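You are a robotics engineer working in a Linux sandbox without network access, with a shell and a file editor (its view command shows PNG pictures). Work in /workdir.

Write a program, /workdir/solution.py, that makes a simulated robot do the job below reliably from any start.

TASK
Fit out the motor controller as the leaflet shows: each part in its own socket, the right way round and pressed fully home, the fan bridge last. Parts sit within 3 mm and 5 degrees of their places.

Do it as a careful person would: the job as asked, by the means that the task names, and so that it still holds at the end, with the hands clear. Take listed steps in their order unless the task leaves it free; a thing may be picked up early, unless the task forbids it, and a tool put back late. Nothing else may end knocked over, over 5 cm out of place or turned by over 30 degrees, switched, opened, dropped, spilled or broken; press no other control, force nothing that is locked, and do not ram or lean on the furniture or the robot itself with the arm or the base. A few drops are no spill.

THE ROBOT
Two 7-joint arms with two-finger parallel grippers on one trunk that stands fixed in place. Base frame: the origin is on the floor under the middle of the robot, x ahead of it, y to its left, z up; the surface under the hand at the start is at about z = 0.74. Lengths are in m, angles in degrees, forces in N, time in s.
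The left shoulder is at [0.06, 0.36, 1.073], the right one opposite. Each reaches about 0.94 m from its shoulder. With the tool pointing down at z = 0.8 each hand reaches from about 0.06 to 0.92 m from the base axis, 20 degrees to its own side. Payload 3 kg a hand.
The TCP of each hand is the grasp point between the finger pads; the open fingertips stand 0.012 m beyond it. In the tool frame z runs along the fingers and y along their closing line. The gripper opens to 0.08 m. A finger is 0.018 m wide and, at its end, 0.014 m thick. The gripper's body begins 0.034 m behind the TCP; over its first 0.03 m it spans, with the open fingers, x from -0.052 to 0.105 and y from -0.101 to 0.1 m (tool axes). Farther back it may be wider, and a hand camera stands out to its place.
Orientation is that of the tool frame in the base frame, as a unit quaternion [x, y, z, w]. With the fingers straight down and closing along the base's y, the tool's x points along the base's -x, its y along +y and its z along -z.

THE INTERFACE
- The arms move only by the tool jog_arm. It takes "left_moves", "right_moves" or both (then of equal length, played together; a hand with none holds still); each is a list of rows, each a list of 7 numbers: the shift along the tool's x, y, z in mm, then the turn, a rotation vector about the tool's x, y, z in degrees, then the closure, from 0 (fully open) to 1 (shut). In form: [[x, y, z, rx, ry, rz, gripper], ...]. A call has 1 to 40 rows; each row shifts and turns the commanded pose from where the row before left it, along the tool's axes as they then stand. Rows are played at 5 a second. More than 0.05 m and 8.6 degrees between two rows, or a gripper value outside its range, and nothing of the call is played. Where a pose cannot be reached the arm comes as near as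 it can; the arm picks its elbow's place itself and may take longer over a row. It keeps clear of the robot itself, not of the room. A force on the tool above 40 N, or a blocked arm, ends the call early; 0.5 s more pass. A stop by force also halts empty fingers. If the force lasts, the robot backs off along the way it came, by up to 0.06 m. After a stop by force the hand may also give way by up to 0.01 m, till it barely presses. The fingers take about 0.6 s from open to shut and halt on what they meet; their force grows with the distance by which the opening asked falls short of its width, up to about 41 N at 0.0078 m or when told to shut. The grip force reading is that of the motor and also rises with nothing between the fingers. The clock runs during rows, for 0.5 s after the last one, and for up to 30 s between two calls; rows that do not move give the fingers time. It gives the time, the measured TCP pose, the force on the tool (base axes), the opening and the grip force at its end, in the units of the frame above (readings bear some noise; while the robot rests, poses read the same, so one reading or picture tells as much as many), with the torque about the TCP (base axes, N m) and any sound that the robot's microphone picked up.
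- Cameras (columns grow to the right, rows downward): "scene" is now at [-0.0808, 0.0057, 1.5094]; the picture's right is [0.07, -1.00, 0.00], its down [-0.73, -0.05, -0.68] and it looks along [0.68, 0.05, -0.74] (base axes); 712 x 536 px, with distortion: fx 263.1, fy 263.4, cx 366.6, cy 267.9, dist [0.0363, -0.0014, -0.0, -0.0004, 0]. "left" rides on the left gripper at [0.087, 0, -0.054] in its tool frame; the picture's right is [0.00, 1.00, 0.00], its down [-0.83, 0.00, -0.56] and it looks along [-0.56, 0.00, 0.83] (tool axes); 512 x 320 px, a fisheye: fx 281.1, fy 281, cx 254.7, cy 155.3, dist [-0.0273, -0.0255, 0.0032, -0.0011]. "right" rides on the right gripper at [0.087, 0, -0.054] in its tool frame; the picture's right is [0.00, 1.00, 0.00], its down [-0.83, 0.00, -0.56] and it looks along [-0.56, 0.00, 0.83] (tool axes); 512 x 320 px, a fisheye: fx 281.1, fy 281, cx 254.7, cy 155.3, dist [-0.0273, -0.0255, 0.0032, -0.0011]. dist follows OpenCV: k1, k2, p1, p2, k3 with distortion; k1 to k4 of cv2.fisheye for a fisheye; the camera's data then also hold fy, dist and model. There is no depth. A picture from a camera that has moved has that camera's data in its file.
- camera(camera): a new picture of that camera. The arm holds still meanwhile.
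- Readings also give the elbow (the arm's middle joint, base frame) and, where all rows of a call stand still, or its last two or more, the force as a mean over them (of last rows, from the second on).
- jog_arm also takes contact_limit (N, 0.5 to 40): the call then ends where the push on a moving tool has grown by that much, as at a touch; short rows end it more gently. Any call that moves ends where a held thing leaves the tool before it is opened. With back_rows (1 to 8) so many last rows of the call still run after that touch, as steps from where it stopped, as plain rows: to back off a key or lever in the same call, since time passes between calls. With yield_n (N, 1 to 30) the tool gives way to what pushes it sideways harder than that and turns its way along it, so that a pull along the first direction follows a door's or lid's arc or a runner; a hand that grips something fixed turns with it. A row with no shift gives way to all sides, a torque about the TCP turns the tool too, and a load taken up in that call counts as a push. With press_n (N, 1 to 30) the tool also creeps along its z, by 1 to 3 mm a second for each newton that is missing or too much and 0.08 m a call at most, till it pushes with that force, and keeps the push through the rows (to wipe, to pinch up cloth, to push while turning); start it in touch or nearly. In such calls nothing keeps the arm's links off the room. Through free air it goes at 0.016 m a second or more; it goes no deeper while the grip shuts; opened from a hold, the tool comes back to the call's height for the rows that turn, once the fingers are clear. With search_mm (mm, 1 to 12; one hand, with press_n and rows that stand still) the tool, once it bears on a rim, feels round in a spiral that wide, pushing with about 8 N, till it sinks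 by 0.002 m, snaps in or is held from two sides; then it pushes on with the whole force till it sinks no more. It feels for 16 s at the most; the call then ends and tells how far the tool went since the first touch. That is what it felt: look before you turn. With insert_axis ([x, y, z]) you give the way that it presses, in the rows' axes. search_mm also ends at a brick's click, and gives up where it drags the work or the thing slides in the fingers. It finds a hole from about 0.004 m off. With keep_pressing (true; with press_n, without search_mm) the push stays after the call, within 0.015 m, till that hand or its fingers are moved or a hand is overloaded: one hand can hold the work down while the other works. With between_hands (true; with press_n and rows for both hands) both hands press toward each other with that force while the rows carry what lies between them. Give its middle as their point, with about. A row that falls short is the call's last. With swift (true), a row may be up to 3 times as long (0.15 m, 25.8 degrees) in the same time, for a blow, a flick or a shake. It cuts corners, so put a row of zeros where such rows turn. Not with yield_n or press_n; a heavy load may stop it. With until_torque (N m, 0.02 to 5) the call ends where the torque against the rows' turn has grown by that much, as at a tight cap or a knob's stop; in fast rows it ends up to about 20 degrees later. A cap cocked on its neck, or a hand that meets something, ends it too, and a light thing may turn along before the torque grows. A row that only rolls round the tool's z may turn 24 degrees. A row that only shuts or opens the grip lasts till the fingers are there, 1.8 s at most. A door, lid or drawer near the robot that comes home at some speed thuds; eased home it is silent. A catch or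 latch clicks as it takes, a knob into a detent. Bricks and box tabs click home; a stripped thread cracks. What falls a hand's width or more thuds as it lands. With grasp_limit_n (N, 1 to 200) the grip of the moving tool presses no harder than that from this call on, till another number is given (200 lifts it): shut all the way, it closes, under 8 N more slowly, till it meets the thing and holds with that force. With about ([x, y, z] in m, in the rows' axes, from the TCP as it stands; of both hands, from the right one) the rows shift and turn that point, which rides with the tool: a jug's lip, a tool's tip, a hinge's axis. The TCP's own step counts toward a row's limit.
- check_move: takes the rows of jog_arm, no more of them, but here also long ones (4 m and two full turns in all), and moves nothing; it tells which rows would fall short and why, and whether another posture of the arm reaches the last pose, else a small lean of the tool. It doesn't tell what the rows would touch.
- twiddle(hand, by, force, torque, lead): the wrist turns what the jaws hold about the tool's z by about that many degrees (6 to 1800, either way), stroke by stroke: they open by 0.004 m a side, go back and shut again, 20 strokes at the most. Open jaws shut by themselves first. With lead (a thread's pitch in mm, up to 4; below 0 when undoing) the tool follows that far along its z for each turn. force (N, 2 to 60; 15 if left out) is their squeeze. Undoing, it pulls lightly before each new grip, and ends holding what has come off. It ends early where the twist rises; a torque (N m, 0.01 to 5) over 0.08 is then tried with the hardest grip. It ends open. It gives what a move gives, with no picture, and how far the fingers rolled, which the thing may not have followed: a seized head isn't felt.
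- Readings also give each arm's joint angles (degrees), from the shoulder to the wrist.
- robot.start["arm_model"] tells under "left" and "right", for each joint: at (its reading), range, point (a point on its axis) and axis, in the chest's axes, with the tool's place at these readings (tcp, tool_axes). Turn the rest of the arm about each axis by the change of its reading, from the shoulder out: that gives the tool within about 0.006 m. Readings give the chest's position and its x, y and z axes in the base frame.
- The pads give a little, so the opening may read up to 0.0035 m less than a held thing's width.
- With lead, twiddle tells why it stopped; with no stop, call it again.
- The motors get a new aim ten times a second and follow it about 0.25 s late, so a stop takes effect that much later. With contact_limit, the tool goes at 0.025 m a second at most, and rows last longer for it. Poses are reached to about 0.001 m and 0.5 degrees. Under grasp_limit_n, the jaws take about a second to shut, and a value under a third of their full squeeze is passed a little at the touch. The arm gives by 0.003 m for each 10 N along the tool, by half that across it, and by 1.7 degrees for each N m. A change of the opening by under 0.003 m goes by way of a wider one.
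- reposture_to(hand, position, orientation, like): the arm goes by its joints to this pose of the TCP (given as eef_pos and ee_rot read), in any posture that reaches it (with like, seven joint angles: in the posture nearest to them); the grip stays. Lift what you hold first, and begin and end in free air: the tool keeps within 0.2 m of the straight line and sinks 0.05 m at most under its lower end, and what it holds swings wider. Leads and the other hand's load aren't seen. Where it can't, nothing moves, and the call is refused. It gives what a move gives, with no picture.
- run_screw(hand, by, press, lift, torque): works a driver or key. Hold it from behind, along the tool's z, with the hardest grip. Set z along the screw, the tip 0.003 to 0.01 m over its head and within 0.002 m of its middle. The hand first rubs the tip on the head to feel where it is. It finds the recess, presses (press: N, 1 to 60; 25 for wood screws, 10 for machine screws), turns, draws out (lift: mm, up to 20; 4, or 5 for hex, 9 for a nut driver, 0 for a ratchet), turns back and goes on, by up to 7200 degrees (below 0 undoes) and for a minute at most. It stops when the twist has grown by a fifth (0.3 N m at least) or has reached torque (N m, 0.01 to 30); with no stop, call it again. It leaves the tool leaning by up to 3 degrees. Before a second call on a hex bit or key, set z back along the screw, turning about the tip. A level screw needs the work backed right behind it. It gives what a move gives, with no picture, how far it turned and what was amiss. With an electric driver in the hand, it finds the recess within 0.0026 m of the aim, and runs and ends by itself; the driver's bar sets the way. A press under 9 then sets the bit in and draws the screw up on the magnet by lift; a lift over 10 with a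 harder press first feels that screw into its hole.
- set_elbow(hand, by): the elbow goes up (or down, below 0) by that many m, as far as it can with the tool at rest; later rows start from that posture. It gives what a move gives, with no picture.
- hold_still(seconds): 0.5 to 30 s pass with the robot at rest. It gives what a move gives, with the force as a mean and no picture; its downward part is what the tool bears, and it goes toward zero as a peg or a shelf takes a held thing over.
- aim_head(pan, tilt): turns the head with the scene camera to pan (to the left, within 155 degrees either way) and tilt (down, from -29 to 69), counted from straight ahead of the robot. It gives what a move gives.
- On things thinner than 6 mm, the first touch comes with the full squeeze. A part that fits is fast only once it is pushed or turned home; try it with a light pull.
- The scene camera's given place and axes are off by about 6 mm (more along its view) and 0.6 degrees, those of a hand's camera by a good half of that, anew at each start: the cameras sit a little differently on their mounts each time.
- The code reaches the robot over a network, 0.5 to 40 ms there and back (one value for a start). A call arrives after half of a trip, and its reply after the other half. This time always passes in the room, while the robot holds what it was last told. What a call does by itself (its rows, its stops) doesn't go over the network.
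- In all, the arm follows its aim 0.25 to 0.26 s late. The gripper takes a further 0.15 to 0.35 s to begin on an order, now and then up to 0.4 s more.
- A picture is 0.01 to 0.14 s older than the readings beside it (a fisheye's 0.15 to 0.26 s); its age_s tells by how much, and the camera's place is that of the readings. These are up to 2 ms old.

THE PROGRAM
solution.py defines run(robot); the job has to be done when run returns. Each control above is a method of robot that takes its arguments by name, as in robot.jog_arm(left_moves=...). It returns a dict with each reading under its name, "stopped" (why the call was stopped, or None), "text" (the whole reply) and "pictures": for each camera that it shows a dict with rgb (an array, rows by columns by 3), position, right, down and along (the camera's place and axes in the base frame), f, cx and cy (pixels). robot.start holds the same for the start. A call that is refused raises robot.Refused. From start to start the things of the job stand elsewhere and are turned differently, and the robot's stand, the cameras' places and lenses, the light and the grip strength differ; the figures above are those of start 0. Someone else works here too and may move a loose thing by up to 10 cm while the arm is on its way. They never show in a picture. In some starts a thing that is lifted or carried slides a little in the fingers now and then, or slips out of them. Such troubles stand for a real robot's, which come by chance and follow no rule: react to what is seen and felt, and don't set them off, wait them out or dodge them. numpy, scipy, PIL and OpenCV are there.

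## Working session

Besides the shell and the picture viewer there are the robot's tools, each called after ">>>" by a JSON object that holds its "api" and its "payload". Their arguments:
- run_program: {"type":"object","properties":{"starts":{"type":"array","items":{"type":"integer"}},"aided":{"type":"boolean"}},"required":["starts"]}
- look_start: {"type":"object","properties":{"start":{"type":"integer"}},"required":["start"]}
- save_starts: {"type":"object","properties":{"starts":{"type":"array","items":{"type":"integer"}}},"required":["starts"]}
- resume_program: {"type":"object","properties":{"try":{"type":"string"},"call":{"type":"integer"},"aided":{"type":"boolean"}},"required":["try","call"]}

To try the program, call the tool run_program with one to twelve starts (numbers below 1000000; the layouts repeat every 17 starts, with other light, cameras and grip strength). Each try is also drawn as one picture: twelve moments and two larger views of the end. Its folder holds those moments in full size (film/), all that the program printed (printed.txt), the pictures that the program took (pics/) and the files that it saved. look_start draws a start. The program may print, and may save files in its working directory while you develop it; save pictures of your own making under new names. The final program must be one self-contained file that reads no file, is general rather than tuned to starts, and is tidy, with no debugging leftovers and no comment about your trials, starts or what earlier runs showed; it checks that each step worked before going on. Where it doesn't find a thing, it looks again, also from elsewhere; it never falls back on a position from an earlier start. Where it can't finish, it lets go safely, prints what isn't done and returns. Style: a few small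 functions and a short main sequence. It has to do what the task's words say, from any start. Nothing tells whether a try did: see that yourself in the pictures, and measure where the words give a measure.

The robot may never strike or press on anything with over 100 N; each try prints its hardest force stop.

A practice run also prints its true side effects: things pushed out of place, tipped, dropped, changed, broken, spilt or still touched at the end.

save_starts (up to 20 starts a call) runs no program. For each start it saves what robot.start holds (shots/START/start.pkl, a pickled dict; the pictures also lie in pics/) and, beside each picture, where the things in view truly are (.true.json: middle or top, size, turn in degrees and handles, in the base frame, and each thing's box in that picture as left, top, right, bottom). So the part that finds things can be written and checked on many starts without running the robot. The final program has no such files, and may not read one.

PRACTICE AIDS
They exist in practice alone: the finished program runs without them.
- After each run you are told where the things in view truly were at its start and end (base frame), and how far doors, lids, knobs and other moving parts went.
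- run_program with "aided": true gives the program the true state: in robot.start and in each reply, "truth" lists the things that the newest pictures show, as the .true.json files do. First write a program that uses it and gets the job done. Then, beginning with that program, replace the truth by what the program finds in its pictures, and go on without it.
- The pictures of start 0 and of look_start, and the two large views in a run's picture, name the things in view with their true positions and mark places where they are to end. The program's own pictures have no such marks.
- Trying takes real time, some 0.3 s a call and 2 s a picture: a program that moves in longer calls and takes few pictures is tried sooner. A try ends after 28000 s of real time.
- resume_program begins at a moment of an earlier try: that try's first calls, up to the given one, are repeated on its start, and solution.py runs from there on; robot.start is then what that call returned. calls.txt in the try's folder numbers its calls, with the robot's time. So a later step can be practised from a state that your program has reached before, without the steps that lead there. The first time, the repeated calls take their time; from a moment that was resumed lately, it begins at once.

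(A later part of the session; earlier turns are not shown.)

```bash
cd /workdir && cat src/e_bench.py src/f_arm.py
```

```text
# ---------------------------------------------------------------- the bench

class Bench:
    """What is known about the board, the leaflet and the parts."""
    LOW, HIGH = np.array([-560, -250]), np.array([560, 360])    # the mapped area, in the board's axes

    def __init__(self, board):
        self.board = board
        self.leaflet = board @ shift(y=130, z=TABLE)    # taken to stand close behind the board until it is seen
        self.parts = [Part(*entry) for entry in ASSEMBLY]

    def known(self, but=None):
        shapes = [join([BASE, *(p.socket for p in self.parts)]).placed(self.board)]
        shapes += [p.shape.placed(p.pose) for p in self.parts if p is not but and p.pose is not None]
        return join(shapes if self.leaflet is None else shapes + [LEAFLET.placed(self.leaflet)])

    def home(self, part):
        return self.board @ part.seat

    def grid(self, height, step=2):
        x, y = np.meshgrid(*(np.arange(a, b, step) for a, b in zip(self.LOW, self.HIGH)))
        return apply(self.board, np.dstack([x, y, np.full(x.shape, height)]))

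    def ground(self, point):
        """The point of the table, mat or circuit board that lies under this one."""
        x, y, _ = apply(inv(self.board), point)
        height = 0 if abs(x) < 112 and abs(y) < 66 else MAT if abs(x) < 360 and abs(y + 50) < 150 else TABLE
        return apply(self.board, (x, y, height))

    def sight(self, part, views):
        """Poses at which the views may show the part, the likeliest first."""
        evidence = [Evidence(view, self.known(but=part)) for view in views]
        grid, found = self.grid(MAT + 8), []
        stain = mosaic(views, [e.gain[part.colour].clip(0) for e in evidence], grid)
        for peak in peaks(stain * (grid[..., 0] > self.front), part.radius / 4):
            nearest = sorted(evidence, key=lambda e: -sharpness(e.view, grid[peak][None, None])[0, 0])[:2]
            found.append(recognise(part, nearest, self.ground(grid[peak]), tries=3))
            if found[-1][1] > .55:
                break
        return [pose for pose, quality in sorted(found, key=lambda entry: -entry[1]) if quality > .2]

    @property
    def front(self):
        return apply(self.board, (0, -235, 0))[0]

    def find_leaflet(self, views):
        """Its white lower edge, with the bare table before and beside it."""
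        grid = self.grid(TABLE)
        paper = mosaic(views, [v.likeness[PAINT['white']] - v.likeness[PAINT['table']] for v in views], grid)
        paper[:int((110 - self.LOW[1]) / 2)] = 0
        edge = np.zeros((111, 241), np.float32)
        edge[47:55, 15:226], edge[55:63, 5:236], edge[55:63, 15:226] = -1, -2, 1
        score, (column, line), yaw = best_overlay(np.pad(paper, ((55, 55), (120, 120))), edge, np.arange(-24, 25, 1.5))
        self.leaflet = at(self.board @ turn(z=yaw), grid[line, column]) if score > .2 * abs(edge).sum() else None

    @property
    def landmarks(self):
        return [p.socket + p.shape.placed(p.seat) if p.fitted else p.socket for p in self.parts]

    def find_sockets(self, view):
        """The board's pose in this view, and how firmly the view fixes it."""
        _, offset = Evidence(view, BASE.placed(self.board)).slide(join(self.landmarks).placed(self.board), 24)
        start = frame(triangulate([view], self.board[:3, 3], [offset])) @ self.board
        return refine([view], self.landmarks, start, (10, 10, 10, 3, 3, 3), blurs=(3, 3, 2, 2, 1, 1, 1, 0, 0, 0))

    def slide_to(self, pose):
        """Takes the board to have slid over the table to this pose, with all that lies on its mat."""
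        x, y, _, _, _, yaw = twist(inv(self.board) @ pose)
        board = self.board @ frame((x, y, 0), (0, 0, yaw))
        for part in self.parts:
            if part.pose is not None and self.ground(part.centre(part.pose))[2] > TABLE_TOP + 5:
                part.pose = board @ inv(self.board) @ part.pose
        self.board = board

    def track(self, view):
        """Follows a small slide of the board; False if the view does not show it where it was."""
        pose, _ = refine([view], self.landmarks, self.board, (2, 2, .02, .01, .01, .7), blurs=(3, 2, 1, 1, 0, 0))
        amount, area = Evidence(view, BASE.placed(pose)).judge(join(self.landmarks).placed(pose), PAINT['purple'])
        found = amount > .35 * max(area, 2000)
        if found:
            self.slide_to(pose)
        return found


def best_overlay(image, pattern, yaws, method=cv2.TM_CCORR):
    """The score, the corner and the yaw at which the pattern lies best on the image."""
    middle, results = (np.array(pattern.shape[::-1]) - 1) / 2, []
    for yaw in yaws:
        turned = cv2.warpAffine(pattern, cv2.getRotationMatrix2D(tuple(middle), -yaw, 1), pattern.shape[::-1])
        _, score, _, corner = cv2.minMaxLoc(cv2.matchTemplate(image, turned, method))
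        results.append((score, corner, yaw))
    return max(results)


def find_board(view):
    """A rough pose of the green board on its blue mat, or None."""
    facing = frame((0, 0, TABLE_TOP - TABLE), (0, 0, -90))
    x, y = np.meshgrid(np.arange(-700, 700, 4), np.arange(100, 1100, 4))
    grid = apply(facing, np.dstack([x, y, np.zeros(x.shape)]))
    pattern = np.zeros((81, 101), np.float32)
    pattern[3:65, 5:96], pattern[24:57, 23:78] = 1, -2
    image = mosaic([view], [view.hue[..., 1] - np.median(view.hue[..., 1])], grid)
    score, (column, line), yaw = best_overlay(image, pattern, np.arange(-30, 31, 2), cv2.TM_CCOEFF_NORMED)
    return at(facing @ turn(z=yaw), grid[line + 40, column + 50]) if score > .5 else None


# ---------------------------------------------------------------- the arms

DOWN = turn(y=180)
CAMERA, SIGHT = np.array([87, 0, -54]), np.array([-.56, 0, .83])    # a hand camera's place and axis on the tool
FINGERTIP = 12.4    # beyond the tool's origin
SQUEEZE = 30


class Mishap(Exception):
    """A step did not go as planned."""


def pointing(yaw, tilt=0):
    """The tool turned about the vertical, and tilted so that its camera rises."""
    return turn(z=yaw) @ turn(y=tilt) @ DOWN


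def lean(pose):
    """The angle between a tool and straight down."""
    return np.degrees(np.arccos(np.clip(-pose[2, 2], -1, 1)))


@functools.lru_cache(200)
def hand(width, slack=0):
    """Fingers, palm, camera and wrist in the tool's axes; the fingers may open by slack on each side."""
    return join([
        block('other', (18, 15 + slack), (-8, FINGERTIP), ys=row(2, width + slack + 15)),
        block('other', (20, 26 + slack), (-34, -4), ys=row(2, width + slack + 34)),
        block('other', (45, 202), (-100, -33)), block('other', (30, 44), (-100, -44), [-37]),
        block('other', (83, 54), (-110, -52), [63.5]), block('other', (120, 120), (-260, -100))])


class Reach:
    """Which poses suit an arm."""

    def __init__(self, start, side):
        self.side, self.sign = side, 1 if side == 'left' else -1
        self.model = model = {key: np.array(value) for key, value in start['arm_model'][side].items()}
        chest = from_axes(start['chest position'], start['chest axes'])
        self.pivots, self.axes = apply(chest, 1000 * model['point']), model['axis'] @ chest[:3, :3].T
        self.tool = chest @ from_axes(model['tcp'], model['tool_axes'])
        self.shoulder, self.rest = self.pivots[0], at(DOWN, (450, 430 * self.sign, 1070))

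    def forward(self, joints):
        pose = np.eye(4)
        for angle, pivot, axis in zip(joints - self.model['at'], self.pivots, self.axes):
            link = frame(pivot, angle * axis)
            link[:3, 3] -= link[:3, :3] @ pivot
            pose = pose @ link
        return pose @ self.tool

    def posture(self, pose):
        """The joint angles that reach the pose with the elbow straight up, and each one's room to its stops."""
        def miss(angles):
            return apply(self.forward(np.insert(angles, [2, 5], 0)) - pose, [(0, 0, 0), (0, 0, -200)]).ravel()

        low, high = self.model['range'].T
        found = least_squares(miss, (0, 0, 130, 0, 55), xtol=1e-3, max_nfev=15)
        joints, middle = np.insert(found.x, [2, 5], 0), (low[6] + high[6]) / 2
        joints[6] = wrapped(-self.sign * twist(inv(self.forward(joints)) @ pose)[5], middle)
        return joints, np.minimum(joints - low, high - joints) - 10 * norm(found.fun)

    def easy_yaw(self, position):
        """The yaw in the middle of the wrist's range."""
        x, y, _ = position - self.shoulder
        return np.degrees(np.arctan2(y, x)) - 45 * self.sign

    def upright(self, position):
        return at(pointing(self.easy_yaw(position)), position)

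    def split(self, pose):
        """Position, swing from straight down, and a yaw that the wrist reaches without crossing its stop."""
        axis = np.cross((0, 0, -1), pose[:3, 2])
        swing = axis / (norm(axis) + 1e-9) * lean(pose)
        return np.r_[pose[:3, 3], swing, wrapped(twist(turn(*-swing) @ pose @ DOWN)[5], self.easy_yaw(pose[:3, 3]))]

    def strain(self, pose):
        """How awkward a pose is: about 0 in the middle of the arm's range and 4 at its end."""
        wrist = apply(pose, (0, 0, -207)) - self.shoulder
        winding = self.split(pose)[6] - self.easy_yaw(pose[:3, 3])
        return ((max(390 - norm(wrist), 0) / 45) ** 2 + (max(norm(wrist) - 750, 0) / 28) ** 2
                + (max(self.sign * wrist[1] - 60, 0) / 70) ** 2 + (winding / 110) ** 4)

    def way(self, poses, stride=45, sweep=8):
        """The poses that lead through these, in steps of at most stride and sweep."""
        way = poses[:1]
        for start, end in itertools.pairwise(map(self.split, poses)):
            step = end - start
            count = int(max(norm(step[:3]) / stride, (norm(step[3:6]) + abs(step[6])) / sweep) + .9999)
            way += [frame(s[:3], s[3:6]) @ pointing(s[6]) for s in np.linspace(start, end, count + 1)[1:]]
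        return way


class Arm(Reach):
    def __init__(self, robot, side):
        super().__init__(robot.start, side)
        self.robot, self.reading, self.other = robot, robot.start, None
        self.bias, self.mount = np.eye(4), np.eye(4)    # corrections of the arm's readings and of its camera's pose
        self.gain = 1                                   # the camera's colour balance
        self.part, self.grip = None, None               # what it holds, and how
        self.opening, self.snapped = 80, False

    @property
    def pose(self):
        turned = Rotation.from_quat(self.reading[self.side + '_ee_rot']).as_rotvec(degrees=True)
        return self.bias @ frame(1000 * np.array(self.reading[self.side + '_eef_pos']), turned)

    @property
    def width(self):
        return 1000 * self.reading[self.side + '_grip_width']

    @property
    def body(self):
        """The open hand and what it holds, in the tool's axes."""
        return hand(80) + self.part.shape.placed(inv(self.grip.pose)) if self.part else hand(80)

    @property
    def wound(self):
        """Whether the elbow has drifted far to a side."""
        outward = self.sign * (1000 * self.reading[self.side + '_elbow'][1] - self.shoulder[1])
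        return abs(self.reading[self.side + '_joint angles'][2]) > 60 or outward > 50

    def view(self):
        picture = self.robot.camera(camera=self.side)['pictures'][self.side]
        hands = join(hand(arm.width).placed(arm.pose) for arm in (self, self.other))
        return View(picture, self.bias @ camera_pose(picture) @ self.mount, self.gain, hands)

    def rows(self, way):
        return [[*twist(inv(a) @ b).tolist(), 1 - self.opening / 80] for a, b in itertools.pairwise(way)]

    def still(self, count):
        return self.rows([np.eye(4)] * (count + 1))

    def reaches(self, poses):
        try:
            reply = self.robot.check_move(**{self.side + '_moves': self.rows(self.way([self.pose, *poses], 400, 40))})
        except self.robot.Refused:
            return False
        return reply['text'].startswith('every row')

    def act(self, control, **arguments):
        """Calls one of the robot's controls; False if something stopped it."""
        try:
            self.reading = self.other.reading = control(**arguments)
        except self.robot.Refused as refusal:
            raise Mishap(refusal) from None
        self.snapped |= 'snap' in self.reading['text'].partition('heard:')[2].partition('\n')[0]
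        if self.part:
            self.part.pose = self.pose @ inv(self.grip.pose)
            if self.width < self.grip.width / 2:
                self.part = None
                raise Mishap('it slipped out of the fingers')
        return not self.reading['stopped']

    def jog(self, rows, **options):
        return all(self.act(self.robot.jog_arm, **{self.side + '_moves': rows[first:first + 40]}, **options)
                   for first in range(0, len(rows), 40))

    def confirm(self, finished, pose):
        distance, angle = gap(self.pose, pose)
        if not finished or distance > 6 or angle > 3:
            raise Mishap(self.reading['stopped'] or 'the arm fell short')

    def move(self, *poses, wait=0):
        self.confirm(self.jog(self.rows(self.way([self.pose, *poses])) + self.still(wait)), poses[-1])

    def swing(self, pose):
        """Goes to the pose by the joints, and ends with the elbow straight up."""
        self.confirm(self.act(self.robot.reposture_to, hand=self.side, position=(pose[:3, 3] / 1000).tolist(),
                              orientation=Rotation.from_matrix(pose[:3, :3]).as_quat().tolist(),
                              like=self.posture(pose)[0].tolist()), pose)

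    def feel(self, pose, force=4):
        """Creeps to the pose; False if it met something on the way."""
        return self.jog(self.rows(self.way([self.pose, pose], stride=2)), contact_limit=force)

    def settle(self, pose, within, axes=3):
        """Corrects the small error that a move leaves along the tool's first axes."""
        for _ in range(4):
            if norm((inv(pose) @ self.pose)[:axes, 3]) > within:
                self.move(pose)

    def open(self, width):
        self.opening = min(width, 80)
        self.jog(self.still(3), grasp_limit_n=SQUEEZE)
```

```bash
cd /workdir && cat src/g_grips.py src/h_look.py
```

```text
# ---------------------------------------------------------------- ways to hold a part

# A way to hold a part: the tool's pose in the part's axes, the width between the fingers, and how firm it is.
Grip = collections.namedtuple('Grip', 'pose width merit')
# The grips that share an orientation and a width, and differ in the tool's position.
Grips = collections.namedtuple('Grips', 'turned width spots merits')
ATTITUDES = [side @ turn(y=angle) @ turn(z=flip) for side in (turn(), turn(z=90), turn(90))
             for angle in range(0, 360, 15) for flip in (0, 180)]
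SLACK = 4       # room between an open finger and the part
# What each square millimetre of a pad is worth: less toward its sides and its tip.
PAD = np.outer(np.clip((9.5 - abs(row(17, 1))) / 3, 0, 1), np.clip(np.arange(20, 0, -1) / 5, 0, 1))


def outline(shape, x, z):
    """How far each block reaches toward either finger, at these points of the tool's x and z."""
    normal, offset = shape.planes()
    within = ((x[..., None, None] * normal[..., 0] + z[..., None, None] * normal[..., 2] < offset + .25)
              | (abs(normal[..., 1]) > .5)).all(-1)
    return np.array([np.where(within, (sign * shape.corners[..., 1]).max(1), -99) for sign in (1, -1)])


def under_finger(faces):
    """For each place of the tool, the part's outline under a finger and a little around it."""
    return np.lib.stride_tricks.sliding_window_view(faces, (21, 54), (1, 2))[:, ::2]


@functools.lru_cache(None)
def grips_of(shape, attitude):
    """All grips with the tool in one attitude; the more of both pads touches, near the middle, the better."""
    turned = ATTITUDES[attitude]
    shape = shape.placed(inv(turned))
    low, high = shape.points.min(0), shape.points.max(0)
    middle, skew = (low + high) / 2, 1 + 2 * int((high[1] - low[1]) / 12)
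    xs, zs = middle[0] + row(19, 2), low[2] + np.arange(-10, min(high[2] - low[2], 28))
    blocks = outline(shape, *np.meshgrid(middle[0] + row(57, 1), zs[0] + np.arange(-39.5, len(zs) + 13), indexing='ij'))
    extents, sturdy = under_finger(blocks.max(-1)).max((3, 4)), blocks[..., shape.paint != PAINT['pins']].max(-1)
    touched, opposed = (under_finger(faces)[..., 2:-2, 32:-2] > extents[..., None, None] - .45
                        for faces in (sturdy, maximum_filter(sturdy, (1, skew, skew))))
    touch = (touched & opposed[::-1]) * PAD
    area, width = touch.sum((3, 4)).min(0), extents.sum(0).round(1)
    centre = touch.sum((0, 4)) @ row(17, 1) / np.maximum(touch.sum((0, 3, 4)), 1)
    merits = 12 * np.tanh(np.sqrt(area) / 10) - .25 * abs(xs[:, None] + centre - middle[0]) - .1 * abs(centre)
    spots = apply(turned, np.dstack(np.broadcast_arrays(xs[:, None], (extents[0] - extents[1]) / 2, zs)))
    widths = np.where((area > 3) & (width > 3) & (width < 68) & (merits > 1.5), width, 0)
    return [Grips(turned, w, spots[widths == w], merits[widths == w]) for w in np.unique(widths) if w]


def grips_from_above(shape, pose, most=33):
    return [grips for k, turned in enumerate(ATTITUDES) if lean(pose @ turned) < most for grips in grips_of(shape, k)]


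def grabs(shape, pose):
    """Rough grips from straight above, at any yaw, in which a part may shift; their merit is below 0."""
    for yaw in range(0, 360, 10):
        turned = inv(at(pose, 0)) @ pointing(yaw)
        points = apply(inv(turned), shape.points)
        (x, y, _), (_, width, height) = (points.min(0) + points.max(0)) / 2, np.ptp(points, axis=0)
        aside, depth = np.reshape(np.meshgrid(row(5, 3), height - np.arange(.7, .6 * height, 1)), (2, -1))
        spots = np.c_[x + aside, np.full(len(aside), y), points[:, 2].min() + depth - FINGERTIP]
        if width < 68:
            yield Grips(turned, width.round(1), apply(turned, spots), -width / 10 - abs(aside) / 6 - 3 / depth)


def only(grips, chosen):
    return grips._replace(spots=grips.spots[chosen], merits=grips.merits[chosen])


def clear_grips(choice, pose, scene, slack, above):
    """Those grips whose hand stays this much above what lies under it, and well off what stands beside it."""
    found = []
    for grips in choice:
        body, shifts = hand(grips.width, slack).placed(pose @ grips.turned), grips.spots @ pose[:3, :3].T
        room = clearance(body, scene, np.vstack([shifts, shifts + (0, 0, 2)]), 3).reshape(2, -1)
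        found.append(only(grips, (room[0] > above) & (room[1] > 2)))
    return [grips for grips in found if len(grips.spots)]


def single(grips, index=None):
    index = grips.merits.argmax() if index is None else index
    return Grip(at(grips.turned, grips.spots[index]), grips.width, grips.merits[index])


def as_held(grip):
    return Grips(at(grip.pose, 0), grip.width, grip.pose[None, :3, 3], np.array([grip.merit]))


def thinned(grips):
    """The best grip at each depth and at each offset to the side."""
    local = (grips.spots @ grips.turned[:3, :3]).round(2)
    order = np.argsort(-grips.merits)
    return only(grips, np.union1d(*(order[np.unique(local[order, k], return_index=True)[1]] for k in (0, 2))))


def best_pair(giving, taking):
    """The firmest two grips that leave room for both hands on the part, or None."""
    bodies = [hand(grips.width, SLACK).placed(grips.turned) for grips in (giving, taking)]
    room = clearance(*bodies, (giving.spots[:, None] - taking.spots).reshape(-1, 3), 4)
    merits = (2 / (1 / giving.merits[:, None] + 1 / taking.merits)).ravel() + .2 * room
    if room.max() > 2:
        first, second = divmod(np.where(room > 2, merits, -1).argmax(), len(taking.spots))
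        return single(giving, first), single(taking, second)


# ---------------------------------------------------------------- getting about and looking

def route(arm, bench, start, target):
    """Up, across and down to the target, round the leaflet if need be."""
    if norm((target - start)[:2, 3]) < 10 and gap(start, target)[1] < 10:
        return [target]
    hang = max(pose[2, 3] - arm.body.placed(pose).points[:, 2].min() for pose in arm.way([start, target], 400))
    floor = bench.board[2, 3] + 55 + max(hang, 35)
    for back in (0, 90, 180):
        poses = [at(pose, (pose[0, 3] - pull, pose[1, 3], max(pose[2, 3], floor)))
                 for pose, pull in ((start, 0), (start, back), (target, back), (target, 0))]
        if bench.leaflet is None or clearance(
                join(arm.body.placed(pose) for pose in arm.way(poses)), LEAFLET.placed(bench.leaflet))[0] > 6:
            return [*poses, target]
    return [at(pose, (*pose[:2, 3], arm.rest[2, 3])) for pose in (start, target)] + [target]


def travel(arm, bench, target, wait=0):
    arm.move(*route(arm, bench, arm.pose, target), wait=wait)


def can_visit(arm, bench, *targets):
    stops = itertools.pairwise([arm.pose, *targets])
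    return arm.reaches([pose for start, end in stops for pose in route(arm, bench, start, end)])


def straighten(arm, bench):
    """Leaves a steep posture by the joints: a full hand where it is, an empty one for its rest."""
    if lean(arm.pose) > 30 and arm.pose[2, 3] > bench.board[2, 3] + 130:
        arm.swing(arm.upright(arm.pose[:3, 3]) if arm.part else arm.rest)


def park(arm, bench):
    if gap(arm.pose, arm.rest)[0] > 30:
        travel(arm, bench, arm.rest)
        if arm.wound:
            arm.swing(arm.rest)


def cheapest(options):
    """What follows the cost in each option, the cheapest first."""
    return [rest[0] if len(rest) == 1 else rest for _, *rest in sorted(options, key=lambda option: option[0])]


def look(arm, bench, point, distance, yaw, tilt):
    """A view of the point from about this distance and direction, as far as the arm and the room allow."""
    options, scene = [], bench.known(but=arm.part)
    for farther, turned, tilted in itertools.product((0, 40, 90), range(-150, 181, 30), range(-30, 31, 15)):
        tool = pointing(yaw + turned, tilt + tilted)
        tool = at(tool, point - tool[:3, :3] @ (CAMERA + (distance + farther) * SIGHT))
        options.append((arm.strain(tool) + farther / 30 + (turned / 40) ** 2 + (tilted / 15) ** 2, tool))
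    free = (tool for tool in cheapest(options) if clearance(arm.body.placed(tool), scene)[0] > 12)
    with contextlib.suppress(Mishap):
        park(arm.other, bench)
        if not arm.part:
            arm.opening = 80
            if arm.wound:
                park(arm, bench)
        reachable = (tool for tool in itertools.islice(free, 12) if can_visit(arm, bench, tool))
        travel(arm, bench, next(reachable, arm.pose), wait=3)
    return arm.view()


def find_bench(arms):
    for arm in arms:
        arm.move(at(arm.pose, (*arm.pose[:2, 3], arm.rest[2, 3])), arm.rest)
    for x, y in ((500, 0), (400, 0), (650, 0), (500, 250), (500, -150)):
        arms[0].move(at(pointing(0, 15), (x, y, 1130)), wait=3)
        board = find_board(arms[0].view())
        if board is not None:
            return Bench(board)
    raise Mishap('the controller board was not found')


def find_board_again(arm, bench):
    rough = find_board(look(arm, bench, bench.board[:3, 3], 380, 0, 15))
    if rough is not None and gap(rough, bench.board)[0] > 15:
        bench.slide_to(rough)
    bench.slide_to(bench.find_sockets(look(arm, bench, bench.board[:3, 3], 240, 0, 25))[0])


def balance(arm, bench, view):
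    """Takes the camera's colour cast and brightness from the mat."""
    paint, _ = view.paint(bench.known(), view.whole)
    correction = MAT_RGB / np.median(view.rgb[(paint == PAINT['mat']) & (view.fingers == 0)], 0)
    view.rgb *= np.float32(correction)
    arm.gain = arm.gain * correction


def adjust(arms, bench, sightings):
    """Makes the board's pose, the cameras' mounts and the arms' offsets agree with all sightings of the board."""
    rough = bench.board
    spread = np.array([[4, 4, 5, .5, .5, .5]] * 2 + [[.5, .5, .5, 1e-3, 1e-3, 1e-3], [20, 20, 2, .03, .03, 3]])

    def errors(unknown):
        arms[0].mount, arms[1].mount, bias, board = (frame(u[:3], u[3:]) for u in unknown.reshape(4, 6) * spread)
        arms[0].bias, arms[1].bias, bench.board = bias, inv(bias), rough @ board
        return np.concatenate([unknown] + [weight @ twist(inv(arm.bias @ camera @ arm.mount @ seen) @ bench.board)
                                           for arm, camera, seen, weight in sightings])

    errors(least_squares(errors, least_squares(errors, np.zeros(24)).x, loss='cauchy', f_scale=3).x)


def calibrate(arms, bench):
    """Finds the board and how the cameras sit on the hands, from views of the sockets from all sides."""
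    sightings = []
    for arm, (x, distance, yaw, tilt) in itertools.product(arms, [
            (0, 240, 0, 25), (-50, 160, 50, -10), (50, 170, -30, 40), (50, 160, -100, -10), (-50, 170, -170, 30)]):
        view = look(arm, bench, apply(bench.board, (x, 0, 0)), distance, yaw * arm.sign, tilt)
        if x == 0:
            balance(arm, bench, view)
        seen, firm = bench.find_sockets(view)
        doubt = inv(firm + 1e-6 * np.eye(6)) + np.diag(np.square([.1, .1, .15, .2, .2, .06]))
        camera = inv(arm.bias) @ view.pose @ inv(arm.mount)
        sightings.append((arm, camera, inv(view.pose) @ seen, inv(np.linalg.cholesky(doubt))))
        adjust(arms, bench, sightings)


def survey(arms, bench, yaw=0):
    """Views that cover the table."""
    spots = [(x, -150, 28) for x in (70, 230, 390)] + [(x, 50, 15) for x in (390, 230, 70)]
    return [look(arm, bench, apply(bench.board, (-x * arm.sign, y, MAT)), 250, yaw * arm.sign, tilt)
            for arm in sorted(arms, key=lambda arm: -gap(arm.pose, arm.rest)[0]) for x, y, tilt in spots]


def take_stock(arms, bench):
    """Finds the leaflet and the loose parts; the plainer ones last, when the others are accounted for."""
    views, loose = survey(arms, bench), [part for part in bench.parts if not part.fitted]
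    bench.find_leaflet(views)
    for part in loose:
        part.pose = None
    for part in sorted(loose, key=lambda part: (part.colour in (PAINT['grey'], PAINT['black']), -part.radius)):
        part.pose = next(iter(bench.sight(part, views)), None)


def nearest(arms, point):
    return min(arms, key=lambda arm: arm.strain(arm.upright(point)) + norm(point - arm.pose[:3, 3]) / 1000)


def two_views(arms, bench, point, distance, tilt):
    arm = nearest(arms, point)
    yaws = sorted(arm.easy_yaw(point) + np.array([-55, 55]), key=lambda yaw: abs(yaw - arm.split(arm.pose)[6]))
    return [look(arm, bench, point + (0, 0, 10), distance, yaw, tilt) for yaw in yaws]


def leads(arms, bench, part):
    """Where the part may be: where it was last seen, then around there, then anywhere on the table."""
    if part.pose is not None:
        yield part.pose
        yield from bench.sight(part, two_views(arms, bench, bench.ground(part.centre(part.pose)), 260, 25))
    for yaw in (0, -50):
        yield from bench.sight(part, survey(arms, bench, yaw))


def locate(arms, bench, part):
    """Finds out from close by exactly how the part lies; False if it is nowhere to be seen."""
    for lead in leads(arms, bench, part):
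        spot = bench.ground(part.centre(lead))
        views = two_views(arms, bench, spot, 125 + .6 * part.radius, 5)
        pose, quality = recognise(part, [Evidence(view, bench.known(but=part)) for view in views], spot)
        if quality > .33:
            part.pose = pose
            return True
    part.pose = None
    return False
```

```bash
cd /workdir && cat src/i_handle.py src/j_main.py; cat dev/probe.py dev/cfg.py dev/lib.py dev/sh.sh dev/v3.py dev/t4.py
```

```text
# ---------------------------------------------------------------- planning how to take a part

RELEASE = 2.5   # by how much each finger lets go at a socket
DETOUR = 14     # the cost of putting a part down and taking it up anew


def effort(arm, tool):
    return arm.strain(tool) + .6 * (lean(tool) / 15) ** 2


def fitting(bench, part, choice):
    """Those of the grips in which the part can be put into its socket."""
    home = bench.home(part)
    upright = [grips for grips in choice if lean(home @ grips.turned) < 36]
    return clear_grips(upright, home, bench.known(but=part), RELEASE, 1)


def takings(bench, part):
    return [thinned(grips) for grips in fitting(bench, part, grips_from_above(part.shape, bench.home(part), 20))]


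def taking_cost(taker, bench, part, give, take):
    onward = effort(taker, bench.home(part) @ take.pose)
    return (min(onward, 6 + lean(take.pose) / 5) if part.stands else onward) - 3 / (1 / give.merit + 1 / take.merit)


def plans(arms, bench, part):
    """Ways to lift the part: straight to its socket, to the other hand, or only to a handier spot."""
    lifting, rough = (clear_grips(choice(part.shape, part.pose), part.pose, bench.known(but=part), SLACK, .5)
                      for choice in (grips_from_above, grabs))
    direct = [single(grips) for grips in fitting(bench, part, lifting) if grips.merits.max() > 4]
    pairs = [] if part.pose[2, 2] > .8 else itertools.product(map(thinned, lifting), takings(bench, part))
    pairs = [pair for pair in itertools.starmap(best_pair, pairs) if pair]
    for arm in arms:
        onward = [(effort(arm, bench.home(part) @ grip.pose) - grip.merit, grip, 'fit') for grip in direct]
        onward += [(taking_cost(arm.other, bench, part, give, take), give, 'turn') for give, take in pairs]
        onward += [(DETOUR - grip.merit, grip, 'move') for grip in map(single, lifting + rough)]
        for cost, grip, purpose in onward:
            cost += 2.5 * sum(a is arm and gap(other.pose, grip.pose)[1] < 10 for a, other in part.tried)
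            cost += effort(arm, part.pose @ grip.pose) + norm(arm.pose[:3, 3] - part.pose[:3, 3]) / 400
            yield cost, arm, grip, purpose


def choose(arms, bench, part):
    """The best plan that an arm can reach."""
    checked = collections.defaultdict(list)
    for arm, grip, purpose in cheapest(plans(arms, bench, part)):
        alike = checked[arm, purpose]
        if len(alike) < 10 and all(gap(other.pose, grip.pose)[1] > 1 for other in alike):
            alike.append(grip)
            park(arm.other, bench)
            stops = [part.pose, bench.home(part)] if purpose == 'fit' else [part.pose]
            if can_visit(arm, bench, *(stop @ grip.pose for stop in stops)):
                return arm, grip, purpose
    raise Mishap('no hand can get at it')


def stations(bench, part, grips):
    """Poses of the part above the mat at which both arms can hold it in these grips, each with its cost."""
    apart = sum(arm.sign * grip.pose[:3, 2] for arm, grip in grips.items())
    facing = frame(turn=Rotation.align_vectors([(0, -1, 0)], [apart])[0].as_rotvec(degrees=True))
    for roll, ahead in itertools.product(range(0, 360, 15), (0, 60, 120)):
        pose = turn(y=roll) @ facing
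        pose = at(pose, bench.board[:3, 3] * (1, 0, 1) + (ahead - 130, 0, 170) - pose[:3, :3] @ part.middle)
        leans = np.array([lean(pose @ grip.pose) for grip in grips.values()])
        if leans.max() < 100:
            room = np.array([arm.posture(pose @ grip.pose)[1] for arm, grip in grips.items()])
            if room.min() > 8:
                yield ahead / 60 + ((leans / 45) ** 2).sum() + ((np.maximum(35 - room, 0) / 12) ** 2).sum(), pose


def meeting(giver, bench):
    """The other hand's grip, those like it, and a station for passing the part over."""
    taker, part, options = giver.other, giver.part, []
    pairs = [(best_pair(as_held(giver.grip), grips), grips) for grips in takings(bench, part)]
    pairs = [(taking_cost(taker, bench, part, *pair), pair[1], grips) for pair, grips in pairs if pair]
    for cost, take, grips in sorted(pairs, key=lambda entry: entry[0])[:3]:
        places = stations(bench, part, {giver: giver.grip, taker: take})
        options += [(cost + more, take, grips, station) for more, station in places]
    if not options:
        raise Mishap('the other hand cannot take it over')
    return cheapest(options)[0]


def free_spots(arm, bench):
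    """Tool poses that stand the held part on a free spot of the mat, the handiest first."""
    part, grip, options = arm.part, arm.grip, []
    side, scene = min(SIDES, key=lambda side: lean(side @ grip.pose)), bench.known(but=part)
    for x, y, yaw in itertools.product(range(-240, 241, 30), (-115, -140, -165), range(-180, 180, 45)):
        pose = part.resting(bench.board @ turn(z=yaw) @ side, apply(bench.board, (x, y, MAT)))
        options.append((arm.strain(pose @ grip.pose) + (x / 100) ** 2 + abs(yaw) / 90, pose))
    around = np.array([(x, y, 2) for x in (-22, 0, 22) for y in (-22, 0, 22)])
    return (pose @ grip.pose for pose in cheapest(options) if clearance(part.shape.placed(pose), scene, around).min() > 1
            and clearance(hand(grip.width, SLACK + 3).placed(shift(z=3) @ pose @ grip.pose), scene)[0] > 1.5)


# ---------------------------------------------------------------- handling a part

def before(part, grip, more=0):
    """The tool's pose on the part when drawn back till the fingertips are clear of it."""
    return grip.pose @ shift(z=apply(inv(grip.pose), part.shape.points)[:, 2].min() - FINGERTIP - 6 - more)


def let_go(arm, slack=SLACK):
    """Opens the fingers a little and draws back along them."""
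    arm.part = None
    arm.open(arm.width + 2 * slack)
    arm.move(arm.pose @ shift(z=-45))


def close_on(arm, part, grip):
    """Slides the fingers over the part and shuts them; gives the grip as it then is."""
    target = part.pose @ grip.pose
    arm.settle(part.pose @ before(part, grip), 1.2, axes=2)
    if arm.feel(target):
        arm.settle(target, .8)
    x, y, z, _, pitch, _ = twist(inv(target) @ arm.pose)
    if norm((x, y, z)) > 2.5:
        raise Mishap('a finger met something')
    arm.open(0)
    if arm.width < 2 or grip.merit > 0 and abs(arm.width + .4 - grip.width) > 1.6:
        let_go(arm)
        raise Mishap('the fingers missed it')
    return Grip(grip.pose @ frame((x, 0, z), (0, pitch, 0)), arm.width + .4, grip.merit)


def pick(arm, bench, part, grip):
    part.tried.append((arm, grip))
    arm.opening = grip.width + 2 * SLACK
    travel(arm, bench, part.pose @ before(part, grip))
    arm.grip, arm.part = close_on(arm, part, grip), part


def seen_in_hand(arm, views):
    return refine(views, [arm.part.shape], arm.part.pose, (2, .2, 2, .5, 8, .5), axes=arm.pose)[0]


def inspect(arm):
    """Measures with both cameras how the part sits between the fingers."""
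    views = [arm.view(), arm.other.view()]
    arm.part.pose = seen_in_hand(arm, views)
    arm.grip = arm.grip._replace(pose=inv(arm.part.pose) @ arm.pose)


def slippage(arm, view):
    """How far the part has moved in the fingers, across the line of sight."""
    expected, seen = (apply(pose, arm.part.shape.points) for pose in (arm.part.pose, seen_in_hand(arm, [view])))
    pixels = norm(view.pixels(seen) - view.pixels(expected), axis=1).mean()
    return pixels * norm(expected.mean(0) - view.pose[:3, 3]) / view.lens[0]


def hand_over(giver, bench):
    """Passes the part to the other hand, which takes it by its top."""
    taker, part = giver.other, giver.part
    take, grips, station = meeting(giver, bench)
    travel(giver, bench, giver.upright(part.centre(station)))
    giver.swing(station @ giver.grip.pose)
    taker.swing(station @ before(part, take, 110))
    taker.opening = 60
    taker.move(part.pose @ before(part, take, 20), wait=3)
    inspect(giver)
    pair = best_pair(as_held(giver.grip), grips)
    if not pair:
        raise Mishap('there is no room on it for the other hand')
    taker.opening = take.width + 2 * SLACK
    taker.grip, taker.part = close_on(taker, part, pair[1]), part
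    let_go(giver)
    giver.open(60)
    inspect(taker)
    giver.move(giver.pose @ shift(z=-85))
    giver.swing(giver.rest)
    straighten(taker, bench)
    return taker


def set_down(arm, bench):
    """Stands the part on a free spot of the mat, or failing that right under the hand."""
    with contextlib.suppress(Mishap):
        reachable = (tool for tool in itertools.islice(free_spots(arm, bench), 25) if can_visit(arm, bench, tool))
        travel(arm, bench, shift(z=10) @ next(reachable, arm.pose))
    if arm.part:
        arm.feel(at(arm.pose, (*arm.pose[:2, 3], TABLE_TOP)), 3)
        let_go(arm)


def line_up(arm, bench):
    """Brings the part's pins just over the socket."""
    part = arm.part
    travel(arm, bench, shift(z=35) @ bench.home(part) @ arm.grip.pose, wait=2)
    view = arm.view()
    if slippage(arm, view) > 2:
        raise Mishap('it has slid in the fingers')
    if not bench.track(view.past(part.shape.placed(part.pose))):
        find_board_again(arm, bench)
    home = bench.home(part) @ arm.grip.pose
    travel(arm, bench, shift(z=part.rim + 4) @ home)
    arm.settle(shift(z=part.rim + 2) @ home, .5, axes=2)


def press(arm, bench):
    """Presses the part in; False if it missed the socket and has been lifted off again."""
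    def height():
        return (arm.part.pose - bench.home(arm.part))[2, 3]

    arm.snapped = False
    arm.feel(shift(z=-9 - height()) @ arm.pose, 14)
    if not arm.snapped and -1 < height() < arm.part.rim - 2:
        arm.feel(shift(z=-14 - height()) @ arm.pose, 26)
    if not arm.snapped and height() > 1:
        arm.jog(arm.still(10), press_n=22, search_mm=2.5, insert_axis=(-arm.pose[2, :3]).tolist())
    return arm.snapped or not arm.feel(shift(z=arm.part.rim + 4 - height()) @ arm.pose, 7)


def insert(arm, bench):
    for _ in range(3):
        line_up(arm, bench)
        if press(arm, bench):
            return let_go(arm, RELEASE)
    raise Mishap('it does not go into its socket')


def seated(arm, bench, part):
    """Looks from where the hand is whether the part sits at its place."""
    arm.opening = 80
    arm.move(shift(z=10) @ arm.pose, wait=2)
    view = arm.view()
    bench.track(view.past(part.shape.placed(bench.home(part))))
    pose, _ = refine([view], [part.shape], bench.home(part), (.3, .3, 4, 2, 2, 2))
    distance, angle = gap(pose, bench.home(part))
    return distance < 2 and angle < 4 and match(part, [Evidence(view, bench.known(but=part))], pose)[1] > .2


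def in_socket(bench, part):
    x, y, z, *turned = twist(inv(bench.home(part)) @ part.pose)
    return np.hypot(x, y) < 2 and z < part.rim - 2 and norm(turned) < 10


def tamp(arm, bench, part):
    """Presses on a part that stands in its socket with the shut fingertips; True if it is then all the way down."""
    tool = arm.upright(apply(bench.home(part), (0, 0, part.shape.points[:, 2].max() + FINGERTIP)))
    arm.opening = 0
    travel(arm, bench, shift(z=part.rim + 6) @ tool)
    arm.feel(shift(z=-14) @ tool, 24)
    height = (arm.pose - tool)[2, 3]
    arm.move(shift(z=40) @ tool)
    return height < 1.5


# ---------------------------------------------------------------- the job

def attempt(arms, bench, part):
    """One go at a part that has been located; True if it is then home."""
    if in_socket(bench, part):
        return tamp(nearest(arms, part.pose[:3, 3]), bench, part)
    arm, grip, purpose = choose(arms, bench, part)
    pick(arm, bench, part, grip)
    if purpose == 'turn':
        arm = hand_over(arm, bench)
    if purpose == 'move' or not can_visit(arm, bench, bench.home(part) @ arm.grip.pose):
        set_down(arm, bench)
        return False
    insert(arm, bench)
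    return arm.snapped and seated(arm, bench, part)


def recover(arms, bench):
    """Gets both hands empty and into free air, and makes sure of the board."""
    for arm in sorted(arms, key=lambda arm: arm.part is not None):
        with contextlib.suppress(Mishap):
            if not arm.part and gap(arm.pose, arm.rest)[0] > 30:
                arm.move(arm.pose @ shift(z=-50))
        with contextlib.suppress(Mishap):
            straighten(arm, bench)
            if arm.part:
                set_down(arm, bench)
    find_board_again(nearest(arms, bench.board[:3, 3]), bench)


def fit(arms, bench, part):
    """Brings one part from wherever it lies into its socket, if it can."""
    for count in range(8):
        try:
            if count == 3:
                take_stock(arms, bench)
            if part.fitted or not locate(arms, bench, part):
                return
            if attempt(arms, bench, part):
                part.fitted, part.pose = True, bench.home(part)
                return
        except Mishap as mishap:
            print(f'Trying again with the {part.name}: {mishap}')
            recover(arms, bench)


def run(robot):
    arms = left, right = Arm(robot, 'left'), Arm(robot, 'right')
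    left.other, right.other = right, left
    try:
        bench = find_bench(arms)
    except Mishap as mishap:
        print('Nothing is fitted:', mishap)
        return
    calibrate(arms, bench)
    take_stock(arms, bench)
    *parts, bridge = bench.parts
    for part in 2 * parts:
        fit(arms, bench, part)
    if all(part.fitted for part in parts):
        fit(arms, bench, bridge)
    for arm in arms:
        with contextlib.suppress(Mishap):
            park(arm, bench)
    missing = [part.name for part in bench.parts if not part.fitted]
    print('Not fitted: ' + ', '.join(missing) if missing else 'All parts are fitted.')


# ---- practice instrumentation
import pickle, time, os, traceback
_LOG = open('log.txt', 'w'); _T0 = time.time(); _STATE = {'n': 0, 'truth': None, 'depth': 0, 't': 0}
np.set_printoptions(suppress=True, linewidth=200)
def log(*a): print('%4d %4d' % (time.time() - _T0, _STATE['t']), ' ' * _STATE['depth'], *a, file=_LOG, flush=True)
def _p(T): return 'None' if T is None else '%s%s' % (T[:3, 3].round(1), Rotation.from_matrix(T[:3, :3]).as_euler('ZYX', degrees=True).round(1))
def _s(x):
    if isinstance(x, Arm): return x.side
    if isinstance(x, Part): return x.name
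    if isinstance(x, Grip): return 'Grip(z%s y%s at%s w%.1f m%.1f)' % (x.pose[:3, 2].round(2), x.pose[:3, 1].round(1), x.pose[:3, 3].round(1), x.width, x.merit)
    if isinstance(x, Grips): return 'Grips'
    if isinstance(x, np.ndarray): return _p(x) if x.shape == (4, 4) else str(x.round(1)) if x.size < 8 else 'arr'
    if isinstance(x, (tuple, list)): return '(' + ', '.join(filter(None, map(_s, x[:6]))) + ')'
    if isinstance(x, (float, np.floating)): return '%.2f' % x
    if isinstance(x, (bool, np.bool_, int, str, type(None))): return str(x)
    return ''
def _truth(part):
    T = _STATE['truth']
    if not T or part.pose is None: return ''
    c = part.centre(part.pose); T = [t for t in T if 'controller' not in t['name'] and 'centre' in t]
    if not T: return ''
    t = min(T, key=lambda t: norm(1000 * np.array(t['centre']) - c))
    tilt = np.degrees(np.arccos(np.clip(part.pose[2, 2], -1, 1))); yaw = np.degrees(np.arctan2(part.pose[1, 0], part.pose[0, 0]))
    return 'TRUTH %s err %s dyaw %.0f tilt %s/%.0f' % (t['name'], (c - 1000 * np.array(t['centre'])).round(1), wrapped(yaw - t['yaw'], 0), t['tilt'], tilt)
def _wrap(name, enter=False, truth=False):
    f = globals()[name]
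    def g(*a, **k):
        if enter: log('>', name, _s([x for x in a if not isinstance(x, tuple) or isinstance(x, Grip)]))
        part = [x for x in a if isinstance(x, Part)] + [x.part for x in a if isinstance(x, Arm) and x.part]
        _STATE['depth'] += 1
        try: r = f(*a, **k)
        except Mishap as e: log('<', name, 'MISHAP', e); raise
        finally: _STATE['depth'] -= 1
        log('<', name, _s(r), *([part[0].name, _p(part[0].pose), _truth(part[0])] if part and truth else []))
        return r
    globals()[name] = g
for _n in ('attempt', 'pick', 'hand_over', 'set_down', 'insert', 'recover', 'tamp', 'find_board_again'): _wrap(_n, True)
for _n in ('choose', 'close_on', 'meeting', 'recognise', 'find_board', 'press'): _wrap(_n)
for _n in ('locate', 'inspect', 'slippage', 'seated'): _wrap(_n, truth=True)
LIMIT = 900
class TimeUp(BaseException): pass
_act = Arm.act
def _act2(self, control, **o):
    if time.time() - _T0 > LIMIT: raise TimeUp()
    part = self.part
    try: return _act(self, control, **o)
    finally:
        R = self.reading; _STATE['t'] = R['t']; rows = o.get(self.side + '_moves')
        extra = [l for l in R['text'].split('\n') if not l.startswith(('left_', 'right_', 'chest', 'head ', 't:', 'stopped', 'left joints', 'right joints'))]
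        o = {k: np.round(v, 1).tolist() for k, v in o.items() if k in ('contact_limit', 'press_n', 'like')}
        rel = 'REL%s' % twist(inv(_STATE['bench'].home(part)) @ part.pose).round(1) if part and gap(_STATE['bench'].home(part), part.pose)[0] < 20 else ''
        log('jog' if rows else 'swing', self.side[0], len(rows or ()), o or '', rel or _p(self.pose), 'w%.1f' % self.width, 'F', R[self.side + '_wrist_force'],
            'q', np.round(R[self.side + '_joint angles']).astype(int), 'e%.0f' % (self.sign * 1000 * R[self.side + '_elbow'][1] - 360), (R['stopped'] or '')[:110], *extra)
Arm.act = _act2
def _view(self):
    reply = self.robot.camera(camera=self.side); picture = reply['pictures'][self.side]
    _STATE['truth'] = reply.get('truth'); _STATE['n'] += 1
    hands = [(a.width, a.pose) for a in (self, self.other)]; b = _STATE.get('bench')
    small = dict(picture, rgb=cv2.imencode('.png', picture['rgb'])[1])
    pickle.dump(dict(picture=small, bias=self.bias, mount=self.mount, gain=self.gain, hands=hands, side=self.side, truth=_STATE['truth'],
                     held=[a.part and a.part.name for a in (self, self.other)],
                     bench=b and (b.board, b.leaflet, [p.pose for p in b.parts], [p.fitted for p in b.parts])), open('v%03d.pkl' % _STATE['n'], 'wb'))
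    log('view', _STATE['n'], self.side)
    return View(picture, self.bias @ camera_pose(picture) @ self.mount, self.gain, join(hand(w).placed(p) for w, p in hands))
Arm.view = _view
def _reaches2(self, poses):
    try: text = self.robot.check_move(**{self.side + '_moves': self.rows(self.way([self.pose, *poses], 400, 40))})['text']
    except self.robot.Refused as e: text = 'refused ' + str(e)
    if not text.startswith('every row'): log('unreachable', _p(poses[-1]), 'strain %.1f' % self.strain(poses[-1]), text[:260])
    return text.startswith('every row')
Arm.reaches = _reaches2
_calibrate = calibrate
def calibrate(arms, bench):
    _STATE['bench'] = bench; _calibrate(arms, bench)
    log('CAL', _p(bench.board), [twist(a.mount).round(2) for a in arms], arms[0].bias[:3, 3].round(2), [np.round(a.gain, 2) for a in arms])
_judge = Evidence.judge
def _judge2(self, *a):
    _STATE['judged'] = r = _judge(self, *a); return r
Evidence.judge = _judge2
_track = Bench.track
def _track2(self, view):
    old = self.board; r = _track(self, view); a, n = _STATE['judged']
    T = [t for t in _STATE['truth'] or () if 'main' in t['name']]
    log('track', r, twist(inv(old) @ self.board)[[0, 1, 5]].round(2), 'q %.2f of %d' % (a / max(n, 1), n), _p(self.board), T and (T[0].get('centre'), T[0]['yaw'])); return r
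Bench.track = _track2
_seated = seated
def seated(*a):
    r = _seated(*a); a, n = _STATE['judged']; log('seated q %.2f' % (a / max(n, 1))); return r
_take_stock = take_stock
def take_stock(arms, bench):
    _take_stock(arms, bench); log('LEAFLET', _p(bench.leaflet))
    _STATE['truth'] = arms[0].robot.start.get('truth')
    for p in bench.parts: log('STOCK', p.name, _p(p.pose), _truth(p))
_fit = fit
ONLY = lambda bench, part: True
def fit(arms, bench, part):
    if not part.fitted and ONLY(bench, part):
        log('=== FIT', part.name); _fit(arms, bench, part); log('=== DONE', part.name, part.fitted)
_run = run
def run(robot):
    try: _run(robot)
    except TimeUp: log('TIME UP'); print('TIME UP')
    except Exception:
        log(traceback.format_exc()); raise
    finally: log('END cpu %.0f' % time.process_time())
LIMIT = 1000
ONLY = lambda bench, part: part.pose is None or part.pose[2, 2] < .8 or part.name == 'processor'
import sys,os,glob,pickle,time
os.environ['OPENBLAS_NUM_THREADS']='1'
import numpy as np,cv2
def load_src(*names):
    G={}
    for n in names: exec(compile(open('/workdir/src/'+n+'.py').read(),n,'exec'),G)
    return G
def tile(ims,cols,out):
    h=max(i.shape[0] for i in ims);w=max(i.shape[1] for i in ims)
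    ims=[np.pad(i,((0,h-i.shape[0]),(0,w-i.shape[1]),(0,0))) for i in ims]
    while len(ims)%cols: ims.append(ims[0]*0)
    cv2.imwrite(out,np.vstack([np.hstack(ims[i:i+cols]) for i in range(0,len(ims),cols)]))
def overlay(view,shape,sc=4,box=None,gam=0.7,text=None,m=8):
    box=u0,v0,u1,v1=box or view.box(shape.points,m)
    if u1-u0<2 or v1-v0<2: return [np.zeros((4,4,3),np.uint8)]*2
    lab,_=view.draw(shape,box,sc)
    a=cv2.resize(view.rgb[v0:v1,u0:u1,::-1],None,fx=sc,fy=sc,interpolation=cv2.INTER_CUBIC)
    a=(255*(np.clip(a,0,255)/255.)**gam).astype(np.uint8);b=a.copy()
    e=np.zeros(lab.shape,bool);e[1:]|=lab[1:]!=lab[:-1];e[:,1:]|=lab[:,1:]!=lab[:,:-1]
    b[e]=(255,0,255)
    a,b=a[::-1,::-1].copy(),b[::-1,::-1].copy()
    if text:
        for im in (a,b): cv2.putText(im,text,(2,12),0,.4,(0,255,255))
    return a,b
def load_view(G,run,n,mount=None):
    d=pickle.load(open(f'/workdir/runs/{run}/v{n:03d}.pkl','rb'))
    pic=dict(d['picture'],rgb=cv2.imdecode(d['picture']['rgb'],1))
    v=G['View'](pic,d.get('bias',np.eye(4))@G['camera_pose'](pic)@(d['mount'] if mount is None else mount[d['side']]),d['gain'],G['join'](G['hand'](w).placed(p) for w,p in d['hands']))
    v.d=d;v.raw=G['camera_pose'](pic)
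    return v
np.set_printoptions(suppress=True,linewidth=200)
ALL=('a_geometry','b_models','c_view','d_find','e_bench','f_arm','g_grips','h_look','i_handle','j_main')
def bench_of(G,v):
    B=v.d['bench'];b=G['Bench'](B[0]);b.leaflet=B[1]
    for k,p in enumerate(b.parts):
        p.pose=B[2][k];p.fitted=B[3][k] if len(B)>3 else False
    return b
#!/bin/bash
# compact log view
sed 's/ \+/ /g; s/\[ /[/g; s/ \]/]/g; s/\. / /g; s/\.\]/]/g; s/-0\b\([] ]\)/0\1/g; s/ the commanded pose is now.*//; s/(the readings are from after the stop)//' "$@"
import sys; sys.path.insert(0,'dev')
from lib import *
G=load_src(*ALL);globals().update(G)
run,name=sys.argv[1],sys.argv[2];vs=[load_view(G,run,int(n)) for n in sys.argv[3:]]
b=bench_of(G,vs[0]);p=[p for p in b.parts if p.name==name][0]
spot=b.ground(p.centre(p.pose));ev=[Evidence(v,b.known(but=p)) for v in vs]
ims=[]
for sides in (SIDES,SIDES[:1]):
    pose,q=recognise(p,ev,spot,sides);print(twist(pose).round(1),q,match(p,ev,pose),[misfit(v,p.shape.placed(pose),v.box(spot+np.array([[-25,-25,0],[25,25,30],[25,-25,0],[-25,25,30]]),6)) for v in vs])
    for v in vs: ims+=overlay(v,p.shape.placed(pose),4,m=20)
tile(ims,4,'pics/a.png')
import sys,json; sys.path.insert(0,'dev')
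from lib import *
G=load_src('a_geometry','b_models','c_view','d_find','e_bench','f_arm','g_grips','h_look','i_handle','j_main');globals().update(G)
def show(g): return 'z%s y%s at %s w%.1f m%.1f'%(g.pose[:3,2].round(2),g.pose[:3,1].round(0),g.pose[:3,3].round(1),g.width,g.merit)
class R:
    Refused=Exception
def reaches(self,poses): return all(self.posture(p)[1].min()>1 for p in poses[3::5]+poses[4::5]+poses[-1:])
Arm.reaches=reaches
G['park']=lambda *a:None
FLIP=int(os.environ.get('FLIP',1))
def layout(s):
    T={}
    for cam in ('left','right','scene'):
        for t in json.load(open(f'shots/{s}/pics/000_{cam}.true.json'))['things']: T[t['name'],tuple(t['centre'])]=t
    T=list(T.values())
    m=[t for t in T if 'main' in t['name']][0]
    b=Bench(frame((*(1000*np.array(m['centre'][:2])),765.5),(0,0,m['yaw'])))
    L=[t for t in T if 'leaflet' in t['name']]
    b.leaflet=frame((*(1000*np.array(L[0]['centre'][:2])),740),(0,0,L[0]['yaw']))@shift(y=-96) if L else None
    for p in b.parts:
        w=p.name.split();key={'driver':'driver','processor':'processor'}.get(w[0]) or ('relay' if w[1]=='relay' else 'bridge' if w[1]=='bridge' else w[0]+(' fuse' if w[1]=='fuse' else ' term'))
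        c=[t for t in T if key in t['name']]
        if not c: continue
        t=c[0];T.remove(t);h=1000*(t['foot_top_z'][1]-t['foot_top_z'][0])
        sides=[SIDES[0]] if t['tilt']<45 else [SIDES[1]] if t['tilt']>135 else SIDES[2:]
        side=min(sides,key=lambda s:abs(np.ptp(apply(s,p.shape.points)[:,2])-h)+FLIP*.01*(s[2,0]+s[2,1]))
        p.pose=p.resting(turn(z=t['yaw'])@side,b.ground(1000*np.array(t['centre'])));p.tilt=t['tilt']
    return b
if __name__=='__main__':
  for s in map(int,sys.argv[1:]):
    r=R();r.start=pickle.load(open(f'shots/{s}/start.pkl','rb'));arms=l,ri=Arm(r,'left'),Arm(r,'right');l.other,ri.other=ri,l
    b=layout(s);print('---',s,b.board[:2,3])
    for p in b.parts:
        if p.pose is None: print(p.name,'not listed');continue
        t=time.time()
        try:
            arm,grip,purpose=choose(arms,b,p)
            out='%-11s t%3d %-5s %-4s ln%2.0f st%.1f %s'%(p.name,p.tilt,arm.side,purpose,lean(p.pose@grip.pose),arm.strain(p.pose@grip.pose),show(grip))
            odd=purpose!='fit' or grip.merit<5 or lean(p.pose@grip.pose)>20
            if os.environ.get('BRIEF'): odd=purpose=='move';out+=str(apply(inv(b.board),p.centre(p.pose)).round())
            elif purpose=='turn':
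                arm.part,arm.grip=p,grip
                try: take,grips,st=meeting(arm,b)
                finally: arm.part=None
                out+='\n            T %s leans %.0f %.0f x%.0f room %.0f %.0f home st%.1f'%(show(take),lean(st@grip.pose),lean(st@take.pose),st[0,3]-b.board[0,3],arm.posture(st@grip.pose)[1].min(),arm.other.posture(st@take.pose)[1].min(),arm.other.strain(b.home(p)@take.pose))
            if odd or len(sys.argv)<3: print(out,'%.1fs'%(time.time()-t))
        except Mishap as e: print(p.name,p.tilt,'MISHAP',e,apply(inv(b.board),p.centre(p.pose)).round())
        p.pose=b.home(p);p.fitted=True
```

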